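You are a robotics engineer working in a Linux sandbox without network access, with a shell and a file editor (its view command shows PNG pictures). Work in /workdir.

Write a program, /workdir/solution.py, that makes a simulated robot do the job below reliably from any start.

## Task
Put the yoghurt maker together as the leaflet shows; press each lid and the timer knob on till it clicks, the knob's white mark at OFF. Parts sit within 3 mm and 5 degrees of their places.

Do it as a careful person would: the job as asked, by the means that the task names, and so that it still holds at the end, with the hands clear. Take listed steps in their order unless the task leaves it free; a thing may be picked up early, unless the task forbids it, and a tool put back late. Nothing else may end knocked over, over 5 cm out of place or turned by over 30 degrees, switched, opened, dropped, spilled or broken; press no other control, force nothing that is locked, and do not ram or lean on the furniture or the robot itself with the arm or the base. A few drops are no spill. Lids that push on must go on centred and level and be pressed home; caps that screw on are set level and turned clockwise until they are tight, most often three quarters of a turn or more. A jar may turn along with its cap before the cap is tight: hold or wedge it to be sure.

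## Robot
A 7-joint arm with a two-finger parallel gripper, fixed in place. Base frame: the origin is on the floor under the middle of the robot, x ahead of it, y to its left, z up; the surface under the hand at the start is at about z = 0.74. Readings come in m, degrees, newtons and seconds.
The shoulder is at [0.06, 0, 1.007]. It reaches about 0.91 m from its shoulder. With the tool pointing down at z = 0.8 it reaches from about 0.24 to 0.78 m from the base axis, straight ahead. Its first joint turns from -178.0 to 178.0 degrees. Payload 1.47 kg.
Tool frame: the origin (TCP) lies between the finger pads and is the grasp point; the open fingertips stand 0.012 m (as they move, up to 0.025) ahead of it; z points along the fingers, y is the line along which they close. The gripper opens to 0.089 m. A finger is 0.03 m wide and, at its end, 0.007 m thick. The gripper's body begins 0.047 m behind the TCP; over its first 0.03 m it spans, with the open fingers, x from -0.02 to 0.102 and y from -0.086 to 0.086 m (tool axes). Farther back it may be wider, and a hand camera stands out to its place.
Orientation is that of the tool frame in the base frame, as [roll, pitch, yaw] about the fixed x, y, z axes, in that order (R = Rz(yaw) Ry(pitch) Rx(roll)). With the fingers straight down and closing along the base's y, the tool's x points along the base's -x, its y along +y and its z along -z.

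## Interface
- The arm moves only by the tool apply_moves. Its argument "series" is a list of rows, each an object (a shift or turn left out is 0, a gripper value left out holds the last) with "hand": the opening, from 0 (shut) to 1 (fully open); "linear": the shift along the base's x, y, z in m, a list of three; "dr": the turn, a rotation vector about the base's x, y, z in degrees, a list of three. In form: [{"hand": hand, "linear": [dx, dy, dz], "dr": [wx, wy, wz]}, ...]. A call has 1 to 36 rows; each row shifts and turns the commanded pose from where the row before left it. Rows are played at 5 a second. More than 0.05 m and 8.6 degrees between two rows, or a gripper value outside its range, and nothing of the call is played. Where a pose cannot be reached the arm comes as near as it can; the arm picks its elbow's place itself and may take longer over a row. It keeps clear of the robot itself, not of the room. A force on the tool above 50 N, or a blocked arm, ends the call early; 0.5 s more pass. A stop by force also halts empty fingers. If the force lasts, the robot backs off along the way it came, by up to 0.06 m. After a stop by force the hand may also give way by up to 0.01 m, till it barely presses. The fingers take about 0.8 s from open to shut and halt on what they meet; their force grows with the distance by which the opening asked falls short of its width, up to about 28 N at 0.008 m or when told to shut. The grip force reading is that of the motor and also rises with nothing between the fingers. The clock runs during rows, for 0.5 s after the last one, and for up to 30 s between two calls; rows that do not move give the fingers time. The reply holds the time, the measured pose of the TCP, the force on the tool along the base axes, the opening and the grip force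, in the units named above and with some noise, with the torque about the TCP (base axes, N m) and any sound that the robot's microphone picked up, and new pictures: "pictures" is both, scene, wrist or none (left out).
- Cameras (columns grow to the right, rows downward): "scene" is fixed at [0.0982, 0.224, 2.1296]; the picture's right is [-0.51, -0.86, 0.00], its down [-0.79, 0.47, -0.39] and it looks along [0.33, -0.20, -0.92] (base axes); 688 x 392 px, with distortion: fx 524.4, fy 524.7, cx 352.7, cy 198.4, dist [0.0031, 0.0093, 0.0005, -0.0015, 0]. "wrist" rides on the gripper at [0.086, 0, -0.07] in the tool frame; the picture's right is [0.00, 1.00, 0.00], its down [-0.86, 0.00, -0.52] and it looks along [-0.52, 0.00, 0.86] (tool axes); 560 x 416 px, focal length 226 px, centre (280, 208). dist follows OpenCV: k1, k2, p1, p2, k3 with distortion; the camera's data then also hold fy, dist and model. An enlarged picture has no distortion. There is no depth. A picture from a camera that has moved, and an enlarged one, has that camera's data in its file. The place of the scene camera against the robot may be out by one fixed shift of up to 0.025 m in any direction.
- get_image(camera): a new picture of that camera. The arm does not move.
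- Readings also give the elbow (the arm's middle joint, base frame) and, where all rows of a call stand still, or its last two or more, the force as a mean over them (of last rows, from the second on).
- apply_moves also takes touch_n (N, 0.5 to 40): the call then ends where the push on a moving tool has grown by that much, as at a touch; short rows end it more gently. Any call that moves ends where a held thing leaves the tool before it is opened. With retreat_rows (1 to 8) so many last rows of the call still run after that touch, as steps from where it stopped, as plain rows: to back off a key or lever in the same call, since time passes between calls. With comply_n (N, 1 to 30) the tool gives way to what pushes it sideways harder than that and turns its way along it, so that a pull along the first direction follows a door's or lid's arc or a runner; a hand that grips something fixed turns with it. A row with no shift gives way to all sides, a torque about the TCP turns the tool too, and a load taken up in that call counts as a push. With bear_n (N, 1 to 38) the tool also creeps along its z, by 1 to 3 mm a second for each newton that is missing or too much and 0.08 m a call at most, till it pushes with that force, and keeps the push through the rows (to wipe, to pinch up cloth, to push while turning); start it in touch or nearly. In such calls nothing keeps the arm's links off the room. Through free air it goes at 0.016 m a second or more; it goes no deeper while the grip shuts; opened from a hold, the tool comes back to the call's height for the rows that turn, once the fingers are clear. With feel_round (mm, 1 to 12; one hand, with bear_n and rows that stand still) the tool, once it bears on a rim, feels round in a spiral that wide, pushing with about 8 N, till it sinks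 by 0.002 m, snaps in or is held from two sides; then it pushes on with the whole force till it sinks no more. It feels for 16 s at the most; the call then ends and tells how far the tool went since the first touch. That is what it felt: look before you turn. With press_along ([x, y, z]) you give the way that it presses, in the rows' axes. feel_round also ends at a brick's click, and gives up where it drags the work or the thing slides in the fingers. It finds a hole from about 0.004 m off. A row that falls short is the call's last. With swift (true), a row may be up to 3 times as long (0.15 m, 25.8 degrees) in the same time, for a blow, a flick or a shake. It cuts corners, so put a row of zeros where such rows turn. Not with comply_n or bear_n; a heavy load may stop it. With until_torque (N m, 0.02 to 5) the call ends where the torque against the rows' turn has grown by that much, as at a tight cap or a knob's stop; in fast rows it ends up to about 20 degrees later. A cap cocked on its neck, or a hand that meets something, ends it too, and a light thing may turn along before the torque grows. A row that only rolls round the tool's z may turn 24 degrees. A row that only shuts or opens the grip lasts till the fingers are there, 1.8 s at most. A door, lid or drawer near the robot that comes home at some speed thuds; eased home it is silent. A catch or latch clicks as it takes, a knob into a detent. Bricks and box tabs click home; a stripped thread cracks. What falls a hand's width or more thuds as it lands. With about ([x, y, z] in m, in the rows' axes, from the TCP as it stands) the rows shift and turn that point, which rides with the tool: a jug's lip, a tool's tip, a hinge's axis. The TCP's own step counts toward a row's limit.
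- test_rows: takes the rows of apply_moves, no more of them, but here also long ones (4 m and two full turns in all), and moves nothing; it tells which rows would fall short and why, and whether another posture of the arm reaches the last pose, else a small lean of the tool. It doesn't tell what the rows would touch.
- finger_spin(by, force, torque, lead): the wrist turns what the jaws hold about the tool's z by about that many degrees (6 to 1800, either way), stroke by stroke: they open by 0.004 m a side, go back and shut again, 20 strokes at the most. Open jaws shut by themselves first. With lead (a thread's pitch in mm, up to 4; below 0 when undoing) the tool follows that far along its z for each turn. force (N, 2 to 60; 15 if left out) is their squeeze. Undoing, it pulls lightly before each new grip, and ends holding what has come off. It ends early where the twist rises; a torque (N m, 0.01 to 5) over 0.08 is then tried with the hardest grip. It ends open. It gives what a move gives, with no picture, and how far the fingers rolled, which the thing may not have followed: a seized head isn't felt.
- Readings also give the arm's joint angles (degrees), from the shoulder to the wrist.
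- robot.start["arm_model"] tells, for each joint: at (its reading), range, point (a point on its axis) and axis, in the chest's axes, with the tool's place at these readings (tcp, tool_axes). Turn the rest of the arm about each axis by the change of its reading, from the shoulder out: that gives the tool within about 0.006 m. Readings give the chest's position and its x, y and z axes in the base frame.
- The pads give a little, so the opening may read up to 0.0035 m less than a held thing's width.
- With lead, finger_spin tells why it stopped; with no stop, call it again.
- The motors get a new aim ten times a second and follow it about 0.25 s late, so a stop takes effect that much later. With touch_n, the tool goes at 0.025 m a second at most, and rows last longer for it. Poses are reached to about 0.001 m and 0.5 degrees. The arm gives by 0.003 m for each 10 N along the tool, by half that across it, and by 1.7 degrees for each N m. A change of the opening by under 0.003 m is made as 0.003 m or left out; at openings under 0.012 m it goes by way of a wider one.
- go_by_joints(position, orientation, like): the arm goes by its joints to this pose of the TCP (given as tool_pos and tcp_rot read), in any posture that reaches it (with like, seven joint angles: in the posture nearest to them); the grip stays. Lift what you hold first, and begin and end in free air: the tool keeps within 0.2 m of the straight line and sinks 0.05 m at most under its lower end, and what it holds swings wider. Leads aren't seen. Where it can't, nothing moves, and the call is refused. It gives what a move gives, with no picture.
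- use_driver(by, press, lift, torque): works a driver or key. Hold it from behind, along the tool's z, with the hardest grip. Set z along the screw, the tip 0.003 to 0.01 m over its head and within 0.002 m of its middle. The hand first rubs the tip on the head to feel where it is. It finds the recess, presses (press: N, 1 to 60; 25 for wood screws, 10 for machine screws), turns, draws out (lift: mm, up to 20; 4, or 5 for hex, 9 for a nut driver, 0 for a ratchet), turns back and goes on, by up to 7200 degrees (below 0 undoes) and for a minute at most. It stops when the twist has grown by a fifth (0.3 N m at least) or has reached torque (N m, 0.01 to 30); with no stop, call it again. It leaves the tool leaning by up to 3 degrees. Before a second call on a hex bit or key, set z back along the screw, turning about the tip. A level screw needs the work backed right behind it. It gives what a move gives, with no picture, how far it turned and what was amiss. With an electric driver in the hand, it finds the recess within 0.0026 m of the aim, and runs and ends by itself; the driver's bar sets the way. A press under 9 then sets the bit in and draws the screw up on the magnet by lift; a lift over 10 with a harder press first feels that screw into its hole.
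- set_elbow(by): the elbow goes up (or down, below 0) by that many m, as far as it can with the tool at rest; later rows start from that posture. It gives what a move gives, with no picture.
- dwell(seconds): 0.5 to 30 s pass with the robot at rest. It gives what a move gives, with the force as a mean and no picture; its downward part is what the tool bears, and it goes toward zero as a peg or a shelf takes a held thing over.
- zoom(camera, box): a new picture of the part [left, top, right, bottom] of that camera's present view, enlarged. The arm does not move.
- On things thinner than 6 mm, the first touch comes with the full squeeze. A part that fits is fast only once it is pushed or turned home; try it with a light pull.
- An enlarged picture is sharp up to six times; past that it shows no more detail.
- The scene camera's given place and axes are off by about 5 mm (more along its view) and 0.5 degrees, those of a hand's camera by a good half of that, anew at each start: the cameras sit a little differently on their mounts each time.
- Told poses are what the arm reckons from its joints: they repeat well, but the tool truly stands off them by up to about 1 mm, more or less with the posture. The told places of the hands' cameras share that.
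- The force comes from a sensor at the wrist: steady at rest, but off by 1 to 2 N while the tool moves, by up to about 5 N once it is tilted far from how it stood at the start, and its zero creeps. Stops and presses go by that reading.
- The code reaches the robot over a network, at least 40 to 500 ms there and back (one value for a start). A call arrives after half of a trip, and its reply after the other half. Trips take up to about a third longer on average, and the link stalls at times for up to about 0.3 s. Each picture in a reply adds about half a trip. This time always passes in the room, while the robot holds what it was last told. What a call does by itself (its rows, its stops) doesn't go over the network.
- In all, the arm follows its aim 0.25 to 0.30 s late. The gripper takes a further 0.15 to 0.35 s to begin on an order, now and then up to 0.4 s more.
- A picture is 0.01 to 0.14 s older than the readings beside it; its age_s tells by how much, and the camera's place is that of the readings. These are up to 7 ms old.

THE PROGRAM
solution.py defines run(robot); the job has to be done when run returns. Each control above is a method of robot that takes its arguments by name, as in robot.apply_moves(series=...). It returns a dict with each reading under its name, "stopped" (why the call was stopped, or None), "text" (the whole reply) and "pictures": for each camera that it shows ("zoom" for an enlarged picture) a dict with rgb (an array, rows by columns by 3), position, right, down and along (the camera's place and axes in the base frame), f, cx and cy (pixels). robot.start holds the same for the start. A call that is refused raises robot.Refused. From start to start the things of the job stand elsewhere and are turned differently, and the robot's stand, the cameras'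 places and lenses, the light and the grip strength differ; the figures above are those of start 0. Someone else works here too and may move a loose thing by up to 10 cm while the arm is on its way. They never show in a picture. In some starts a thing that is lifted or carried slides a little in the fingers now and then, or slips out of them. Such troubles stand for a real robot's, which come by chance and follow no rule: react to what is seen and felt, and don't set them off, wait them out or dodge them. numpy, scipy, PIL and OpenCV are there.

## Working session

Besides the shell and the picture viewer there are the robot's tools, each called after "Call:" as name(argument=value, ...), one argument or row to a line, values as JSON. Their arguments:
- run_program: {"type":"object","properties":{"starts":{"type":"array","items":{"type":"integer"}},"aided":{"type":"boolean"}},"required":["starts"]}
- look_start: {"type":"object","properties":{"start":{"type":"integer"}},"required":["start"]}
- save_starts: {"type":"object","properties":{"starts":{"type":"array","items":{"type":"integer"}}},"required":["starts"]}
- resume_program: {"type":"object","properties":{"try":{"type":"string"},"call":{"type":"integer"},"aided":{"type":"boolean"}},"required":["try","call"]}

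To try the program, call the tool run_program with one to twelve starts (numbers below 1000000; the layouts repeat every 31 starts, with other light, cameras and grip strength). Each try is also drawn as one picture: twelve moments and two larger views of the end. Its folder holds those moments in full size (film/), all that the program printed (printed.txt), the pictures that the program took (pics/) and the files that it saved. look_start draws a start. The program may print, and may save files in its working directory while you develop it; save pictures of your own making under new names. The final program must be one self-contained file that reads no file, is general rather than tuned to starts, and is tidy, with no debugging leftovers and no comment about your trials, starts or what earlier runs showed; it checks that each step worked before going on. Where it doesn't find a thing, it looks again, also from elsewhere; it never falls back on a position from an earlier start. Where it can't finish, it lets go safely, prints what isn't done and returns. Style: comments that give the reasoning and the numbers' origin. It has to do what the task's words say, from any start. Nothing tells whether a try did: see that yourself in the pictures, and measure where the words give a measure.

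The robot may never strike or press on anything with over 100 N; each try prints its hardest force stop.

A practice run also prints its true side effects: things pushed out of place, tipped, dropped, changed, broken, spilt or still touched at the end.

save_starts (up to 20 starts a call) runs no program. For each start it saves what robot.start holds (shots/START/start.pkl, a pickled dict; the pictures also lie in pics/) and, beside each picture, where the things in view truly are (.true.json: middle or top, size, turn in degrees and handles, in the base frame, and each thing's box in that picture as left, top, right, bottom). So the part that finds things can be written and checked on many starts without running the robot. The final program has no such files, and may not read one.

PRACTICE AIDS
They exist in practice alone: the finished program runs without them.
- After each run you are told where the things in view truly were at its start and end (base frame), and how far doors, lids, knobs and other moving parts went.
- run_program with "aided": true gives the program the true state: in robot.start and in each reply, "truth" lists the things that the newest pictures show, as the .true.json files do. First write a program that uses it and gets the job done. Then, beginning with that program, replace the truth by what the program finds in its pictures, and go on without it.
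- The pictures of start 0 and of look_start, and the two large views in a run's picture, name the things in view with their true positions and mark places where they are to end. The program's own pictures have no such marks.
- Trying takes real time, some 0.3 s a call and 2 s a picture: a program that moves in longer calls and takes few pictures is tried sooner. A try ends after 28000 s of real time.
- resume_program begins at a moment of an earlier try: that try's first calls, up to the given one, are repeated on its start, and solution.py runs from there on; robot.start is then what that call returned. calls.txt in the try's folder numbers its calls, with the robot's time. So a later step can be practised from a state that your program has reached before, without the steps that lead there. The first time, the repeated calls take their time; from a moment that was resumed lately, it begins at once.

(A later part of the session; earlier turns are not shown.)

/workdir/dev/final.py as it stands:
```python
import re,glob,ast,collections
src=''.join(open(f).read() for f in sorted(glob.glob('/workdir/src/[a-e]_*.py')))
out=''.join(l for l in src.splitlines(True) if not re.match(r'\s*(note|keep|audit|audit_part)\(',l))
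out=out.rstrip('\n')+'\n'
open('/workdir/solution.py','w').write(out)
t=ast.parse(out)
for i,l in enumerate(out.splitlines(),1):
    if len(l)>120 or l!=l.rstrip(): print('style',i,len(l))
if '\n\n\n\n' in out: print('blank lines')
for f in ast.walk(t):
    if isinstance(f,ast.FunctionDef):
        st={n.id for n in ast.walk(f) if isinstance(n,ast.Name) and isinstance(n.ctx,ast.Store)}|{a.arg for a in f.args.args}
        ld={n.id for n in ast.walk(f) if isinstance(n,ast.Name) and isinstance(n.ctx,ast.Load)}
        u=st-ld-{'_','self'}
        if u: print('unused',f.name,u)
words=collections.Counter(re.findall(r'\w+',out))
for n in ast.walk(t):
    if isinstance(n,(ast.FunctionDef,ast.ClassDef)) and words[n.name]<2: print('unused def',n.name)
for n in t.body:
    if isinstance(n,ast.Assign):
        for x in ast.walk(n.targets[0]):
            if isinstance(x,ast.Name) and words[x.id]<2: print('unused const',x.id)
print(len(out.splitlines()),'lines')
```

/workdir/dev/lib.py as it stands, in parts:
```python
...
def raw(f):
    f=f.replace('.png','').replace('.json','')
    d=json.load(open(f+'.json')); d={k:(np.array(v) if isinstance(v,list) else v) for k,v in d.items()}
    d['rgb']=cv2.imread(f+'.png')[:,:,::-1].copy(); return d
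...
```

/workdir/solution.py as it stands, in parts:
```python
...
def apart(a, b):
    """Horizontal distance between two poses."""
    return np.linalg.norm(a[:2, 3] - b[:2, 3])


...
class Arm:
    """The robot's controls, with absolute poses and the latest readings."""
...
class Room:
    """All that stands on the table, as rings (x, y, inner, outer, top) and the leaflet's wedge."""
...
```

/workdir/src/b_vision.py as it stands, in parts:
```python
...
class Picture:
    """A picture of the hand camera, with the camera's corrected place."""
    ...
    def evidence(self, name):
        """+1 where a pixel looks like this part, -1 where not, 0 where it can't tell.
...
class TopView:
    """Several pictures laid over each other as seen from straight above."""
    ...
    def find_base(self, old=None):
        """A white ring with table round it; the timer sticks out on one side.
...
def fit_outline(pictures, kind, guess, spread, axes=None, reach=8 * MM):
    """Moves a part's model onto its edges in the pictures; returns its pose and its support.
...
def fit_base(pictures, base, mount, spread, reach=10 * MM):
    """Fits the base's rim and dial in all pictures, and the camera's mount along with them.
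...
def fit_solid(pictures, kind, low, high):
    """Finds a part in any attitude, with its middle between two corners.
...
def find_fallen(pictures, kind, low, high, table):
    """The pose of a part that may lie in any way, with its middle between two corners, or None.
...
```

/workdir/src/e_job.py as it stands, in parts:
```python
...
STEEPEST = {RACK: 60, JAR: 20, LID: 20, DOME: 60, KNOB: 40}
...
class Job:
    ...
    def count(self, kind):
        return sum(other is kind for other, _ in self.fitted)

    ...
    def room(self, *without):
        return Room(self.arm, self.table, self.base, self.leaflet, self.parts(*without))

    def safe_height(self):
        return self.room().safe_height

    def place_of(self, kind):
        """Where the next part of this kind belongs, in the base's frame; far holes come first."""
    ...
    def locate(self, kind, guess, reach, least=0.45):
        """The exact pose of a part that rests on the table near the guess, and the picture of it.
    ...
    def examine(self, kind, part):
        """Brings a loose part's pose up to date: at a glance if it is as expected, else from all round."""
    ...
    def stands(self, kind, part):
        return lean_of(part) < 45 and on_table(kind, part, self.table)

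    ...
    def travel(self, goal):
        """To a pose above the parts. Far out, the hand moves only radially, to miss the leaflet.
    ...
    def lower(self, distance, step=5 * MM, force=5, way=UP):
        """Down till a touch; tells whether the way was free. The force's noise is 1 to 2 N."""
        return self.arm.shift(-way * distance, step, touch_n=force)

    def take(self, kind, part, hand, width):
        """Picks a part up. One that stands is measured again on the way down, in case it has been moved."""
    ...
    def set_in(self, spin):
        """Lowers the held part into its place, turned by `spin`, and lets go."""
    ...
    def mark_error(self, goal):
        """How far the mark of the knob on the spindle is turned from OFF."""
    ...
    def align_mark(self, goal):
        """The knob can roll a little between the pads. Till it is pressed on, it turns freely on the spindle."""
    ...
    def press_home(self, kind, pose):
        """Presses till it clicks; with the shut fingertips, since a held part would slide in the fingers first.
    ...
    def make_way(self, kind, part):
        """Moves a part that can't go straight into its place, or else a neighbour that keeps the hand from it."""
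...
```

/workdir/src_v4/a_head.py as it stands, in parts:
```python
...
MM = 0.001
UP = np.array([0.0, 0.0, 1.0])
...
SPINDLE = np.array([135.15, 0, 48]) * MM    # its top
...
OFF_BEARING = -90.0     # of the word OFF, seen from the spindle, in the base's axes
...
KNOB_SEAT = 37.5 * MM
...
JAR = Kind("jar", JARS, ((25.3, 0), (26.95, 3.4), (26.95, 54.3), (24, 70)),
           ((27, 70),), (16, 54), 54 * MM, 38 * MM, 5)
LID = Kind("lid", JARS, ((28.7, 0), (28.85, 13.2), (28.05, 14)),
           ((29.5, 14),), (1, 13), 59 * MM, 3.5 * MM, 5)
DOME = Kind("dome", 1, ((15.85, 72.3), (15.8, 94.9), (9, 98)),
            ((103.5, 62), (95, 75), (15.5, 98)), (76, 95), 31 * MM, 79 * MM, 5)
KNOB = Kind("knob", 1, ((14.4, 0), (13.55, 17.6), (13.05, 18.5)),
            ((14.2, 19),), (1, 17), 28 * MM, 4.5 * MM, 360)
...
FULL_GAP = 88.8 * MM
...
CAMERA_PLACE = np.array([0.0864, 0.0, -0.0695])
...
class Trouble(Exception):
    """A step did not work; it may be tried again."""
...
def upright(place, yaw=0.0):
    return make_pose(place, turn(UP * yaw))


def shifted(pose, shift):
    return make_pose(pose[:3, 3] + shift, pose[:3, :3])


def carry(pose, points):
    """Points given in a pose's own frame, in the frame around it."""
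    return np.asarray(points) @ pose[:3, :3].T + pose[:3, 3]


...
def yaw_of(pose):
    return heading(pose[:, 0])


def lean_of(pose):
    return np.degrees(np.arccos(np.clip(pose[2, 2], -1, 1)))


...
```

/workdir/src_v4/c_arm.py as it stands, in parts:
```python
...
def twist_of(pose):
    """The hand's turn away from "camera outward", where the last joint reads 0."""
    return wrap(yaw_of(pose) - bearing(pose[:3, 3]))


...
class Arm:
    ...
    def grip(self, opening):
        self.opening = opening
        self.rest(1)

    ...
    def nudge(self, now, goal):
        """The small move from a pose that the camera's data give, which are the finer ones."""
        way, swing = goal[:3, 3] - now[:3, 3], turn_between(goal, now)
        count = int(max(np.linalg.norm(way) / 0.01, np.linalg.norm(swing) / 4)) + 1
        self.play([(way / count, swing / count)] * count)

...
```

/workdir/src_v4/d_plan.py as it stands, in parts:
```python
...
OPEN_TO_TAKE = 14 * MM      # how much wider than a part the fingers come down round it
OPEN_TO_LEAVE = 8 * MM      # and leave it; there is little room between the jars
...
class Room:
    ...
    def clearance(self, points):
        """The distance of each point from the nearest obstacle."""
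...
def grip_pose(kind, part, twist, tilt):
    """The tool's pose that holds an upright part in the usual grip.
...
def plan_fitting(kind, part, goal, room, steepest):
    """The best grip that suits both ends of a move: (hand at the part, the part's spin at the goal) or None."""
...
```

View /workdir/v/a.png

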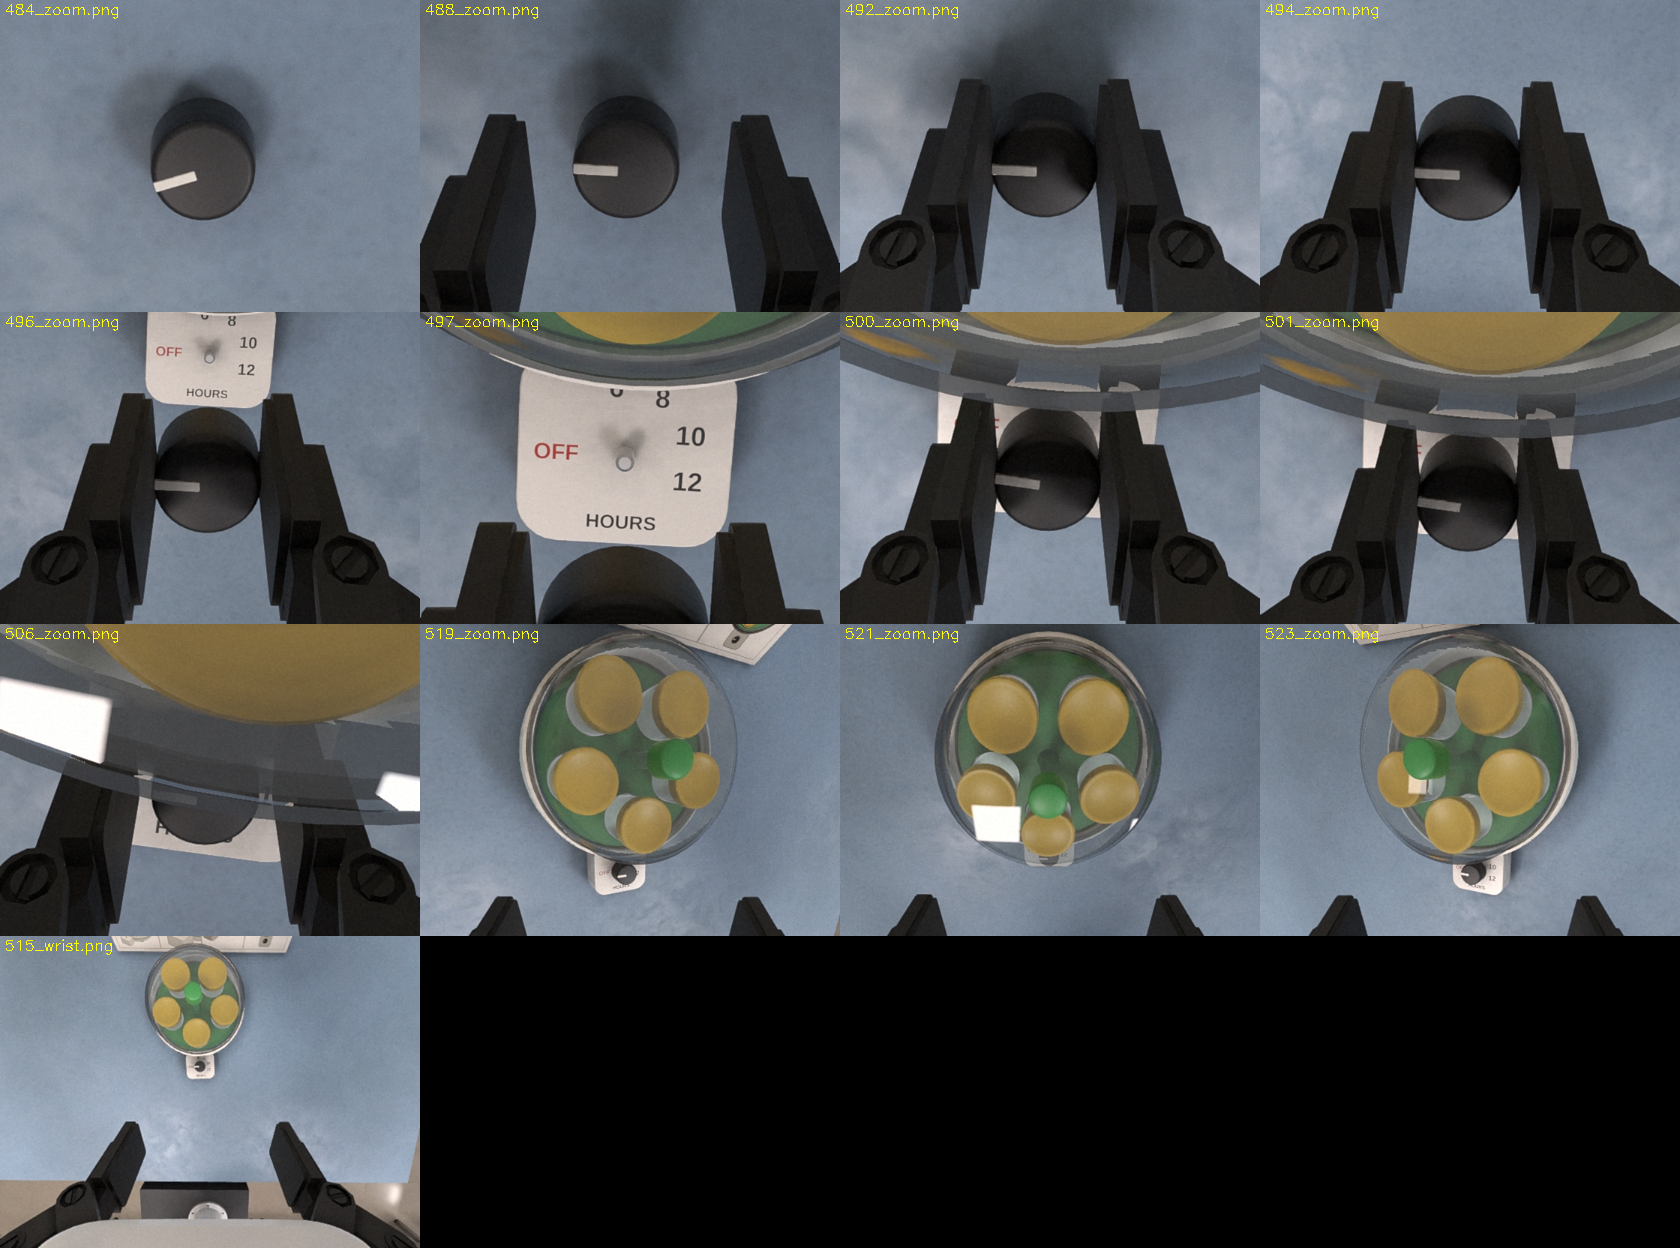

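```bash
cd /workdir && cat > dev/t_k1.py <<'E'
exec(open('/workdir/dev/lib.py').read())
def note(*a): print(*[round(float(x),2) if isinstance(x,(float,np.floating)) else x for x in a])
d='runs/029_start4101/pics/'
tc=np.median([Picture(raw(d+f'{n:03d}_wrist.png'),np.zeros(6),FULL_GAP).table_colour for n in (6,8,11)],axis=0)
W=[Picture(raw(d+f'{n:03d}_wrist.png'),np.zeros(6),FULL_GAP,tc) for n in (6,8,11)]
base=TopView(W,0.74).find_base()
Z=[Picture(raw(f),np.zeros(6),FULL_GAP,tc) for f in sorted(glob.glob(d+'0[0-2]*_zoom.png'))[:8]]
base,m,s,w=fit_base(W+Z,base,np.zeros(6),[10*MM,10*MM,5*MM,3]+[3*MM]*3+[0.4]*3); print(base[:3,3],yaw_of(base),m*1000,s,w)
P=[Picture(raw(d+f'{n}_zoom.png'),m,FULL_GAP,tc) for n in (519,521,523)]
pt=carry(base,[0.02,0,0.06]); low,high=pt-0.16,pt+0.16; low[2],high[2]=base[2,3]+5*MM,base[2,3]+0.18
r,e=fit_solid(P,KNOB,low,high); print(carry(r,KNOB.middle)*1000,e)
goal=base@upright([SPINDLE[0],0,KNOB_SEAT],OFF_BEARING); print('true',carry(goal,KNOB.middle)*1000)
print(find_fallen(P,KNOB,low,high,base[2,3]))
print('support at the truth',fit_outline(P,KNOB,goal,[3*MM]*3+[8]*3,reach=6*MM)[1])
cv2.imwrite('v/a.png',np.vstack([np.hstack([(p.evidence('knob')*127+128).astype(np.uint8) for p in P])]))
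pickle.dump((base,m,tc),open('dev/k4101.pkl','wb'))
E
python3 dev/t_k1.py
```

```text
[0.68 0.03 0.74] -177.2531773827435 [   0.25    0.93   -2.38 -114.5   132.87 -206.99] 0.9042224510813595 38
[807.92  36.43 786.17] 0.23885096258815017
true [548.1   22.34 786.84]
solid knob [807.92  36.43 786.17] 90.01 0.24
None
support at the truth 0.79375
```

View /workdir/v/a.png

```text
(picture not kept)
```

```bash
cd /workdir && grep -n "get_image" runs/029_start7003/calls.txt | awk '{printf "%s(%s) ", $1,$2} END {print ""}'; ls runs/029_start7003/pics | grep wrist.png | tr '\n' ' '
```

```text
5:5(6.9) 7:7(9.6) 9:9(12.3) 49:49(69.0) 51:51(71.7) 53:53(74.4) 64:64(90.7) 66:66(93.3) 68:68(96.0) 135:135(190.4) 137:137(193.3) 139:139(195.9) 158:158(231.2) 160:160(234.8) 162:162(237.8) 164:164(241.0) 166:166(244.5) 295:295(447.2) 297:297(449.9) 299:299(453.3) 335:335(509.5) 337:337(512.2) 339:339(514.9) 355:355(538.5) 357:357(542.0) 359:359(544.4) 361:361(546.8) 363:363(550.3) 560:560(802.2) 562:562(805.0) 564:564(807.7) 591:591(845.5) 593:593(848.2) 595:595(850.9) 
000_wrist.png 006_wrist.png 008_wrist.png 011_wrist.png 059_wrist.png 062_wrist.png 064_wrist.png 078_wrist.png 080_wrist.png 083_wrist.png 161_wrist.png 163_wrist.png 165_wrist.png 187_wrist.png 189_wrist.png 191_wrist.png 194_wrist.png 196_wrist.png 336_wrist.png 338_wrist.png 340_wrist.png 378_wrist.png 380_wrist.png 383_wrist.png 399_wrist.png 402_wrist.png 404_wrist.png 406_wrist.png 408_wrist.png 612_wrist.png 614_wrist.png 616_wrist.png 644_wrist.png 646_wrist.png 648_wrist.png 
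```

```bash
cd /workdir && python3 - <<'E'
import cv2,glob,numpy as np
d='runs/029_start7003/pics/'
fs=sorted(glob.glob(d+'*.png'))
num=lambda f:int(f.split('/')[-1][:3])
sel=[f for f in fs if (338<=num(f)<=380 or 385<=num(f)<=398) and num(f) not in (340,378)]
print([num(f) for f in sel])
ims=[cv2.resize(cv2.imread(f),(336,250)) for f in sel]
for im,f in zip(ims,sel): cv2.putText(im,f.split('/')[-1],(4,14),0,0.5,(0,255,255),1)
while len(ims)%5: ims.append(ims[0]*0)
cv2.imwrite('v/a.png',np.vstack([np.hstack(ims[i:i+5]) for i in range(0,len(ims),5)]))
E
sed -n 299,354p runs/029_start7003/calls.txt | awk '{printf "%s:%s:%s ", $1,$2,$4}'
```

```text
[338, 342, 346, 350, 352, 354, 355, 358, 359, 366, 368, 380, 385, 388, 392]
299:453.3:get_image 300:458.9:apply_moves 301:458.9:zoom 302:461.8:apply_moves 303:466.8:apply_moves 304:466.9:zoom 305:467.7:apply_moves 306:469.3:apply_moves 307:470.5:apply_moves 308:470.6:zoom 309:472.6:apply_moves 310:472.7:zoom 311:476.1:apply_moves 312:476.1:zoom 313:476.2:zoom 314:477.0:apply_moves 315:478.6:apply_moves 316:478.7:zoom 317:478.8:zoom 318:479.6:apply_moves 319:481.8:apply_moves 320:484.8:apply_moves 321:485.8:apply_moves 322:487.0:apply_moves 323:487.0:zoom 324:489.5:apply_moves 325:489.5:zoom 326:490.4:apply_moves 327:495.4:apply_moves 328:498.1:apply_moves 329:501.3:apply_moves 330:502.5:apply_moves 331:504.5:apply_moves 332:506.5:apply_moves 333:508.1:go_by_joints 334:509.4:apply_moves 335:509.5:get_image 336:512.1:apply_moves 337:512.2:get_image 338:514.8:apply_moves 339:514.9:get_image 340:518.1:apply_moves 341:518.1:zoom 342:520.3:apply_moves 343:525.3:apply_moves 344:525.4:zoom 345:526.2:apply_moves 346:527.8:apply_moves 347:529.4:apply_moves 348:529.5:zoom 349:531.4:apply_moves 350:532.4:apply_moves 351:533.1:apply_moves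 352:534.9:apply_moves 353:537.1:go_by_joints 354:538.4:apply_moves 
```

View /workdir/v/a.png

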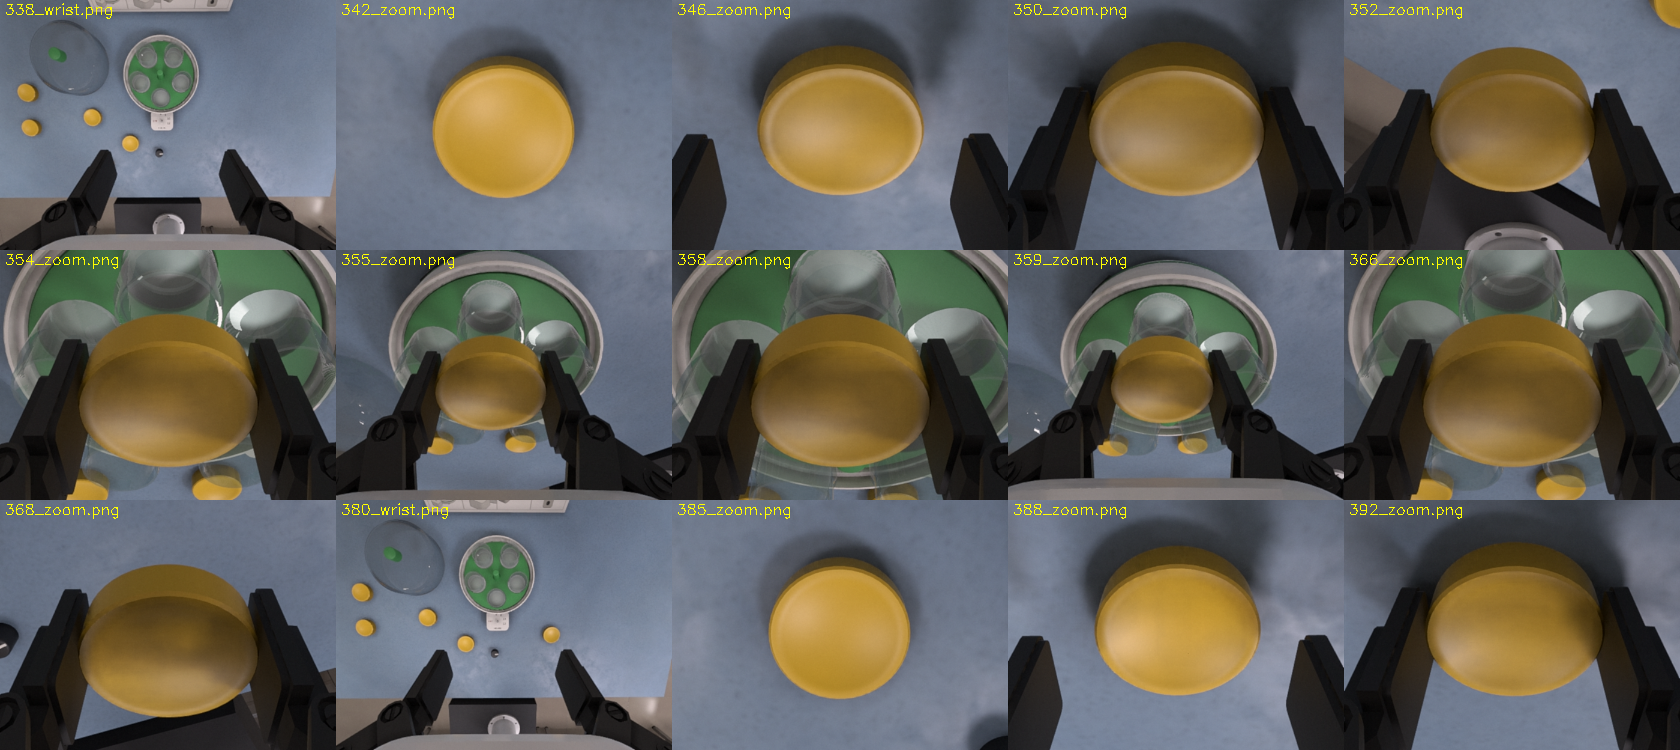

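```bash
cd /workdir && cp -r src src_v5 && grep -n "def plan_fitting" -A 8 src/d_plan.py; grep -n "def hand_clearance" -B3 -A8 src/d_plan.py; grep -n "def mark_error" -A 26 src/e_job.py; grep -n "def advance" -A 42 src/e_job.py; ls shots | head; cat dev/build.sh; cat src/x_knob.py 2>/dev/null || ls dev src
```

```text
89:def plan_fitting(kind, part, goal, room, steepest):
90-    """The best grip that suits both ends of a move: (hand at the part, the part's spin at the goal) or None."""
91-    def merit(pose, twist, tilt, gap):
92-        return room.merit(grip_pose(kind, pose, twist, tilt), kind.width + gap, pose[2, 3])
93-
94-    swing = (yaw_of(goal) - bearing(goal[:3, 3])) - (yaw_of(part) - bearing(part[:3, 3]))
95-    best, found = -np.inf, None
96-    for tilt in range(0, steepest + 1, 5):
97-        arrive = cache(lambda twist: merit(goal, twist, tilt, OPEN_TO_LEAVE))
49-            least = np.minimum(least, np.maximum(ahead, aside))
50-        return least
51-
52:    def hand_clearance(self, hand, gap):
53-        """Of the hand, the wrist and the forearm; the last two are taken as 110 mm thick."""
54-        wrist = self.arm.wrist(hand)
55-        forearm = wrist + np.linspace(0, 0.5, 12)[:, None] * (self.arm.shoulder - wrist)
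56-        return min(self.clearance(carry(hand, hand_points(gap))).min(),
57-                   self.clearance(forearm).min() - 55 * MM, wrist[2] - self.table - 55 * MM)
58-
59-    def merit(self, hand, gap, foot, least=2 * MM):
60-        """How good the hand's pose is at a part whose foot is at that height; 25 at best.
446:    def mark_error(self, goal):
447-        """How far the mark of the knob on the spindle is turned from OFF."""
448-        picture = self.view_of(KNOB, goal, 5 * MM)
449-        knob, _ = fit_outline([picture], KNOB, goal, [2 * MM, 2 * MM, MM, 0, 0, 0], reach=3 * MM)
450-        knob = read_mark(picture, knob)
451-        if knob is None:
452-            raise Trouble("the knob is not seen on the spindle")
453-        note("mark error", wrap(yaw_of(knob) - yaw_of(goal)), _, (knob - goal)[:3, 3] / MM)
454-        return wrap(yaw_of(knob) - yaw_of(goal))
455-
456-    def align_mark(self, goal):
457-        """The knob can roll a little between the pads. Till it is pressed on, it turns freely on the spindle."""
458-        for _ in range(3):
459-            error = self.mark_error(goal)
460-            if abs(error) < 1.5:
461-                return
462-            self.arm.grip(KNOB.width - 10 * MM)
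463-            self.arm.nudge(self.arm.pose, goal @ upright(np.zeros(3), -error) @ np.linalg.inv(goal) @ self.arm.pose)
464-            self.let_go()
465-
466-    def press_home(self, kind, pose):
467-        """Presses till it clicks; with the shut fingertips, since a held part would slide in the fingers first.
468-
469-        Flat fingertips would turn the loose knob as the arm bends, so they lean
470-        both ways and meet its middle with one corner, 14 and 4 mm off their own.
471-        """
472-        top, yaw, room = carry(pose, UP * kind.height), yaw_of(self.arm.pose), self.room()
543:    def advance(self, kind):
544-        """Fits the next loose part of this kind, or does one move that leads to that."""
545-        part = next((pose for other, pose in self.loose if other is kind), None)
546-        if part is None:
547-            raise Trouble(f"no {kind.name} was found")
548-        self.examine(kind, part)
549-        goal = self.base @ self.place_of(kind)
550-        miss = np.linalg.norm(carry(part, kind.middle) - carry(goal, kind.middle))
551-        if kind in (JAR, LID, DOME) and miss < 4 * MM and lean_of(part) < 10:
552-            note("ADOPTED")
553-            # It has slipped into its place by itself, and is round, so its turn doesn't matter.
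554-            self.loose = [(other, pose) for other, pose in self.loose if pose is not part]
555-        else:
556-            plan = self.stands(kind, part) and plan_fitting(kind, part, goal, self.room(part), STEEPEST[kind])
557-            if not plan:
558-                self.make_way(kind, part)
559-                return
560-            note("PLAN", kind.name, part[:2, 3], 180 - lean_of(plan[0]), twist_of(plan[0]))
561-            self.take(kind, part, plan[0], kind.width)
562-            self.set_in(plan[1])
563-        goal = self.base @ self.place_of(kind)
564-        if kind is KNOB:
565-            self.align_mark(goal)
566-        if kind in (LID, KNOB) and not (self.press_home(kind, goal) or self.press_home(kind, goal)):
567-            if self.failures < 4:
568-                raise Trouble(f"the {kind.name} has not clicked")
569-            self.undone.append(f"a {kind.name} is on but has not clicked")
570-        self.arm.rise(max(self.safe_height(), goal[2, 3] + kind.height + 18 * MM) + 30 * MM, 0.02)
571-        if kind is RACK:
572-            self.check_rack()
573-        self.fitted.append((kind, self.place_of(kind)))
574-        self.failures = 0
575-
576-    def fit_all(self, kind):
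577-        """One step of the leaflet; tells whether it is done. After any trouble all is looked at anew."""
578-        fresh, rounds = False, 0
579-        while self.count(kind) < kind.count and rounds < MOST_ROUNDS:
580-            before = self.count(kind)
581-            try:
582-                if not fresh:
583-                    self.free_hand()
584-                    self.survey(kind)
585-                fresh = True
0
1
10
11
12
13
14
15
2
3
#!/bin/bash
cd /workdir; cat src/[a-e]_*.py > solution.py; for f in "$@"; do cat dev/$f.py >> solution.py; done; python3 -m py_compile solution.py; date
dev:
ba0.py
ba1.py
ba2.py
ba3.py
ba4.py
brief.sh
build.sh
cal0.pkl
cal1.pkl
cal11.pkl
cal13.pkl
cal14.pkl
cal15.pkl
cal2.pkl
cal4.pkl
cal5.pkl
cal6.pkl
cal8.pkl
cal9.pkl
common.py
debug.py
final.py
k4101.pkl
leaf.pkl
lib.py
m3.npy
mont.py
off.py
pics.py
prof.py
prof2.py
show.py
sub.py
sum.sh
t10.py
t11.py
t12.py
t13.py
t2.py
t3.py
t4.py
t5.py
t6.py
t7.py
t8.py
t9.py
t_base.py
t_base2.py
t_base3.py
t_cal.py
t_find.py
t_k1.py
t_leaf.py
t_leaf0.py
t_marg.py
t_plan.py
t_top.py
x_base.py
x_drop.py
x_fall.py
x_knob.py
x_run.py
x_survey.py

src:
a_head.py
b_vision.py
c_arm.py
d_plan.py
e_job.py
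```

```bash
cd /workdir && python3 - <<'E'
def sub(f,pairs):
    s=open('src/'+f).read()
    for a,b in pairs:
        assert s.count(a)==1,(s.count(a),a)
        s=s.replace(a,b)
    open('src/'+f,'w').write(s)
sub('d_plan.py',[('''    def merit(pose, twist, tilt, gap):
        return room.merit(grip_pose(kind, pose, twist, tilt), kind.width + gap, pose[2, 3])
''','''    def merit(pose, twist, tilt, gap):
        hand = grip_pose(kind, pose, twist, tilt)
        if kind is KNOB and not room.in_sight(hand, carry(pose, UP * kind.height)):
            return -np.inf      # through the dome's glass its mark is too dim to read
        return room.merit(hand, kind.width + gap, pose[2, 3])
'''),
('''    def merit(self, hand, gap, foot, least=2 * MM):
''','''    def in_sight(self, hand, point):
        """Whether the hand camera sees that point past all obstacles."""
        return self.clearance(np.linspace(point, carry(hand, CAMERA_PLACE), 30)).min() > 2 * MM

    def merit(self, hand, gap, foot, least=2 * MM):
''')])
s=open('src/e_job.py').read()
a=s.index('    def align_mark(self, goal):'); b=s.index('    def press_home(')
s=s[:a]+'''    def align_mark(self, goal):
        """The knob can roll a little between the pads. Till it is pressed on, it turns freely on the spindle.

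        Beside the dome the hand has little room to turn, so it works in short strokes.
        """
        for _ in range(4):
            error = self.mark_error(goal)
            if abs(error) < 1.5:
                return
            start = self.arm.pose
            end = goal @ upright(np.zeros(3), np.clip(-error, -10, 10)) @ np.linalg.inv(goal) @ start
            self.arm.grip(KNOB.width - 10 * MM)
            self.arm.nudge(start, end)
            self.arm.grip(KNOB.width + OPEN_TO_LEAVE)
            self.arm.nudge(end, start)
        if abs(self.mark_error(goal)) > 3:      # the press may add 2 of the 5 degrees allowed
            raise Trouble("the knob's mark is not yet at OFF")

    def return_to_knob(self):
        """Tells whether the knob is on the spindle already; if so, the open fingers go down round it."""
        goal = self.base @ self.place_of(KNOB)
        lift = self.safe_height() - goal[2, 3]
        plan = plan_fitting(KNOB, goal, goal, self.room(*(pose for _, pose in self.loose)), STEEPEST[KNOB])
        if plan is None:
            return False
        above = shifted(plan[0], UP * lift)
        self.arm.opening = KNOB.width + OPEN_TO_TAKE
        self.travel(above)
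        try:        # one that stands beside the spindle is 17 mm off at least
            knob, picture = self.locate(KNOB, goal, 8 * MM, least=0.6)
        except Trouble:
            return False
        offset = (knob - goal)[:3, 3]
        self.base, self.loose = shifted(self.base, offset), []
        self.arm.nudge(picture.tool, shifted(above, offset))
        if not self.lower(lift):
            raise Trouble("the fingers met something at the knob")
        return True

'''+s[b:]
a=s.index('    def advance(self, kind):'); b=s.index('''        goal = self.base @ self.place_of(kind)
        if kind is KNOB:
            self.align_mark(goal)''')
s=s[:a]+'''    def bring(self, kind):
        """Sets the next loose part of this kind in its place; False if it made only a move that leads to that."""
        part = next((pose for other, pose in self.loose if other is kind), None)
        if part is None:
            raise Trouble(f"no {kind.name} was found")
        self.examine(kind, part)
        goal = self.base @ self.place_of(kind)
        miss = np.linalg.norm(carry(part, kind.middle) - carry(goal, kind.middle))
        if kind in (JAR, LID, DOME) and miss < 4 * MM and lean_of(part) < 10:
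            note("ADOPTED")
            # It has slipped into its place by itself, and is round, so its turn doesn't matter.
            self.loose = [(other, pose) for other, pose in self.loose if pose is not part]
            return True
        plan = self.stands(kind, part) and plan_fitting(kind, part, goal, self.room(part), STEEPEST[kind])
        if not plan:
            self.make_way(kind, part)
            return False
        note("PLAN", kind.name, part[:2, 3], 180 - lean_of(plan[0]), twist_of(plan[0]))
        self.take(kind, part, plan[0], kind.width)
        self.set_in(plan[1])
        return True

    def advance(self, kind):
        """Fits the next part of this kind, or does one move that leads to that."""
        # A setback may have left the knob on the spindle, where the survey can't tell it from the bowl's shade.
        in_place = kind is KNOB and self.failures > 0 and self.return_to_knob()
        if not in_place and not self.bring(kind):
            return
'''+s[b:]
open('src/e_job.py','w').write(s)
E
cat dev/t_plan.py | head -30; cat dev/x_knob.py; sed -n 1,60p dev/debug.py
```

```text
exec(open('dev/lib.py').read())
for f in ('c_arm','d_plan'): exec(compile(open(f'/workdir/src/{f}.py').read(),f,'exec'))
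class Rb: pass
for s in range(16):
    r=Rb(); r.start=pickle.load(open(f'shots/{s}/start.pkl','rb')); arm=Arm(r)
    T=truth(json.load(open(f'shots/{s}/pics/000_scene.true.json'))['things']); base=T['base'][0]
    x=max(0.83,base[0,3]+0.15); leaf=np.array([[x,base[1,3]-0.21],[x,base[1,3]+0.21]])
    loose=[(k,p) for k in KINDS for p in T[k.name]]; placed=[]
    rack=shifted(base,UP*BOWL_FLOOR); holes=[upright(h) for h in hole_middles(rack)]; holes.sort(key=lambda h:-h[0,3])
    out=f'{s}:'; t0=time.time()
    for k,goals in ((RACK,[rack]),(JAR,holes),(LID,[shifted(h,UP*.06) for h in holes]),(DOME,[shifted(base,UP*DOME_LEDGE)]),(KNOB,[upright(carry(base,[.135,0,.037]),yaw_of(base)-90)])):
        out+=' '+k.name
        for g in goals:
            part=min([p for kk,p in loose if kk is k],key=lambda p:np.linalg.norm(p[:2,3]-SHOULDER))
            loose=[(kk,p) for kk,p in loose if p is not part]
            room=Room(base,leaf,loose+placed)
            room2=Room(base,leaf,loose+[(kk,p) for kk,p in placed if not (kk is JAR and k is LID and apart(p,g)<.01)])
            pl=plan_grip(arm,k,part,g,room,room2,{'jar':20,'lid':20}.get(k.name,60)); tag=''
            if pl is None:
                tag='*'; g2=upright([0.4,0,0.74]); pl=plan_grip(arm,k,part,g2,room,Room(base,leaf,[]),70)
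            if pl is None: out+=' FAIL'
            else:
                h2=pl[1]@np.linalg.inv(part)@pl[0]
                out+=f" {tag}{lean_of(pl[0]):.0f}/{twist_of(pl[0]):.0f}>{twist_of(h2):.0f}({hand_clearance(arm,room,pl[0],k.width+.02)*1000:.0f},{hand_clearance(arm,room2,h2,k.width+.008)*1000:.0f})"
            placed.append((k,g))
    print(out,f'{time.time()-t0:.0f}s',flush=True)
# ---- dev only: how far ways of pressing turn the loose knob
def _run(robot):
    j=Job(robot); j.survey(RACK); j.fitted.append((DOME,j.place_of(DOME))); a=j.arm
    part=next(p for k,p in j.loose if k is KNOB); j.examine(KNOB,part)
    goal=j.base@j.place_of(KNOB); plan=plan_fitting(KNOB,part,goal,j.room(part),40)
    if not plan:
        j.make_way(KNOB,part); part=next(p for k,p in j.loose if k is KNOB); j.examine(KNOB,part); plan=plan_fitting(KNOB,part,goal,j.room(part),40)
    j.take(KNOB,part,plan[0],KNOB.width); j.set_in(plan[1]); goal=j.base@j.place_of(KNOB)
    top=carry(goal,UP*KNOB.height); a.rise(top[2]+0.07); a.grip(0.0)
    def mark():
        p=j.view_of(KNOB,goal,5*MM); k,_=fit_outline([p],KNOB,goal,[2*MM,2*MM,MM,0,0,0],reach=3*MM); k=read_mark(p,k)
        return np.nan if k is None else wrap(yaw_of(k)-yaw_of(goal))
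    for twist in (-150,-115,-85,85,115,150):
        out=[]; flat=hand_axes(bearing(top)+twist); look=make_pose(top-flat@[0,0,fingertip(0)]+UP*0.05,flat)
        a.go(shifted(a.pose,UP*0.02)); a.go(look); m0=mark()
        for mode in 'BCDDE':
            axes=hand_axes(bearing(top)+twist,0 if mode=='B' else 8)
            corner=np.array([-14*MM*(mode!='B'),0,fingertip(0)])
            if mode in 'DE': axes=axes@turn([-8,0,0]); corner[1]=-(4 if mode=='D' else 7)*MM*np.sign(axes[2,1])
            hand=make_pose(top-axes@corner,axes)
            a.go(shifted(hand,UP*0.015)); j.lower(12*MM,2*MM)
            z=a.force[2]; pushed=j.push(12,8,lambda: a.force[2]-z>10)
            a.shift(-pushed+UP*0.01,4*MM); a.go(look); m1=mark()
            out.append(f'{mode} {m1-m0:5.1f}'); m0=m1
        note('TWIST',twist,' | '.join(out),a.clicks)
    a.rise(1.0)

# ---- dev only
import pickle as _pk, time as _tm
np.set_printoptions(precision=2,suppress=True,linewidth=200)
_NAME={'rack':'rack','jar':'jar','lid':'lid','cover':'dome','knob':'knob','base':'base','leaflet':'leaflet'}
class Rec:
    def __init__(s,r):
        s.r=r; s.start=r.start; s.Refused=r.Refused; s.n=0; s.truth=r.start.get('truth'); s.f=open('rec.pkl','wb'); s.log=open('log.txt','w'); s._save('start',{},r.start)
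    def _save(s,name,k,rep):
        rep=dict(rep)
        if rep.get('pictures'): rep['pictures']={c:dict(p,rgb=cv2.imencode('.png',p['rgb'])[1]) for c,p in rep['pictures'].items()}
        _pk.dump((name,k,rep),s.f); s.f.flush()
    def __getattr__(s,name):
        f=getattr(s.r,name)
        def g(**k):
            s.n+=1
            try: rep=f(**k)
            except s.Refused as e: s._save('refused',k,{}); s.log.write(f'{s.n} REFUSED {name} {k} {e}\n'); raise
            s._save(name,k,rep)
            if rep.get('truth'): s.truth=rep['truth']
            a={x:y for x,y in k.items() if x!='series'}
            if 'series' in k: a['n']=len(k['series']); a['d']=np.round(np.sum([r.get('linear',[0,0,0]) for r in k['series']],0)*1000,1).tolist(); a['h']=round(k['series'][-1].get('hand',-1)*88.8,1)
            extra=[l for l in rep['text'].split('\n') if not l.startswith(('t:','tool_pos','tcp_rot','wrist_force','moment','finger_gap','grip_force','joint','elbow','chest','truth'))]
            if name in('zoom','get_image'): s.log.write(f'{s.n} {name}\n')
            else: s.log.write(f"{s.n} {name[:5]} {a} t={rep.get('t')} p={rep.get('tool_pos')} F={rep.get('wrist_force')} gap={rep.get('finger_gap')} q={np.round(rep.get('joint angles',[0])).astype(int).tolist()} {' / '.join(extra)[:300]}\n")
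            s.log.flush(); return rep
        return g
_R=[None]
def note(*a): print(f'[{_R[0].n}]',*[round(float(x),2) if isinstance(x,(float,np.floating)) else x for x in a],flush=True)
def keep(picture,kind,guess,pose):
    _pk.dump((picture.tool,picture.gap,kind.name if kind else None,guess,pose,_R[0].n),_R[1]); _R[1].flush()
def audit(kind,tool,held):
    T=[t for t in (_R[0].truth or []) if _NAME.get(t['name'].split()[-1])==kind.name]
    if not T: return
    mid=carry(tool@held,UP*kind.height/2); t=min(T,key=lambda t:np.linalg.norm(mid-t['centre']))
    d=(np.array(t['centre'])-mid)*1000
    note('  truth' if np.linalg.norm(d)<2 and abs(t['tilt']-lean_of(tool@held))<2.5 else '  TRUTH OFF',d@tool[:3,:3],t['tilt'],round(lean_of(tool@held)))
def audit_part(kind,pose):
    T=[t for t in (_R[0].truth or []) if _NAME.get(t['name'].split()[-1])==kind.name]
    if pose is None or not T: note('FOUND',kind.name,None if pose is None else (carry(pose,kind.middle)*1000,round(lean_of(pose)))); return
    mid=carry(pose,UP*kind.height/2); t=min(T,key=lambda t:np.linalg.norm(mid-t['centre']))
    note('FOUND',kind.name,mid*1000,'lean',lean_of(pose),'err',(np.array(t['centre'])-mid)*1000,'true tilt',t['tilt'])
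_run=run; _Job=Job; _J=[None]
class Job(_Job):
    def __init__(s,r): super().__init__(r); _J[0]=s
def run(robot):
    import sys
    sys.stdout=open('out.txt','w',buffering=1)
    robot=Rec(robot); _R[:]=[robot,open('keep.pkl','wb')]
    try: _run(robot)
    finally:
        j=_J[0]; _pk.dump((j.base,j.mount,j.table_colour),open('cal.pkl','wb')); sys.stdout.flush()
```

```bash
cd /workdir && python3 dev/final.py && cat > dev/t_k2.py <<'E'
import importlib.util,sys,pickle,numpy as np,collections
from multiprocessing import Pool
def load(n,f):
    spec=importlib.util.spec_from_file_location(n,f); m=importlib.util.module_from_spec(spec); sys.modules[n]=m; spec.loader.exec_module(m); return m
new=load('new','/workdir/solution.py'); old=load('old','/workdir/safe/solution_028.py')
class Rb: pass
r=Rb(); r.start=pickle.load(open('shots/0/start.pkl','rb'))
def one(seed):
    g=np.random.default_rng(seed); out=[]
    bx,by,yaw=g.uniform(0.6,0.71),g.uniform(-0.1,0.12),180+g.uniform(-14,14)
    kx,ky,kyaw=g.uniform(0.33,0.53),g.uniform(-0.25,0.15),g.uniform(0,360)
    for m in (old,new):
        arm=m.Arm(r); base=m.upright([bx,by,0.74],yaw); knob=m.upright([kx,ky,0.74],kyaw)
        if m.apart(knob,base)<0.17 or np.linalg.norm(m.carry(base,m.SPINDLE)[:2]-[kx,ky])<0.08: return None
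        room=m.Room(arm,0.74,base,np.array([[max(0.83,bx+0.14),-0.2],[max(0.83,bx+0.14),0.22]]),[(m.DOME,base@m.upright(m.UP*m.DOME_LEDGE))])
        goal=base@m.upright([m.SPINDLE[0],0,m.KNOB_SEAT],m.OFF_BEARING)
        p=m.plan_fitting(m.KNOB,knob,goal,room,40)
        if p is None: out.append(None); continue
        h=goal@np.linalg.inv(knob)@p[0]
        nroom=new.Room(new.Arm(r),0.74,base,None,[(new.DOME,base@m.upright(m.UP*m.DOME_LEDGE))])
        out.append((round(180-m.lean_of(h)),int(round(m.twist_of(h)/30)*30),bool(nroom.in_sight(h,m.carry(goal,m.UP*m.KNOB.height)))))
    out.append(new.plan_fitting(new.KNOB,goal,goal,room,40) is not None)
    return out
if __name__=='__main__':
    with Pool(2) as p: R=[x for x in p.map(one,range(160)) if x]
    print(len(R)); print('old',collections.Counter(x[0] for x in R).most_common()); print('new',collections.Counter(x[1] for x in R).most_common()); print('return plan',collections.Counter(x[2] for x in R))
E
time python3 dev/t_k2.py
```

```text
unused def run
1860 lines
136
old [((0, 150, True), 67), ((0, -150, True), 47), ((20, 0, False), 9), (None, 8), ((20, -30, False), 2), ((0, -120, True), 1), ((30, 0, True), 1), ((20, 30, False), 1)]
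new [((0, 150, True), 68), ((0, -150, True), 47), (None, 12), ((30, 0, True), 6), ((0, -120, True), 1), ((25, 0, True), 1), ((25, 30, True), 1)]
return plan Counter({True: 135, False: 1})
real	2m4.679s
user	3m59.761s
sys	0m0.088s
```

```bash
cd /workdir && cat > dev/x_ret.py <<'E'
# ---- dev only: setbacks at the knob
_Job2=Job
class Job(_Job2):
    early=late=True
    def bring(s,kind):
        if kind is KNOB and s.early:
            s.early=False; raise Trouble("TEST before the knob")
        return super().bring(kind)
    def return_to_knob(s):
        r=super().return_to_knob(); note('RETURN',r); return r
    def align_mark(s,goal):
        if s.late:
            s.late=False
            sign=1 if s.base[1,3]>0.025 else -1
            for _ in range(3):
                a=s.arm.pose; b=goal@upright(np.zeros(3),8*sign)@np.linalg.inv(goal)@a
                s.arm.grip(KNOB.width-10*MM); s.arm.nudge(a,b); s.arm.grip(KNOB.width+OPEN_TO_LEAVE); s.arm.nudge(b,a)
            raise Trouble("TEST with the knob on")
        return super().align_mark(goal)
E
dev/build.sh debug x_ret
```

```text
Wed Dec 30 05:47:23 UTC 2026
```

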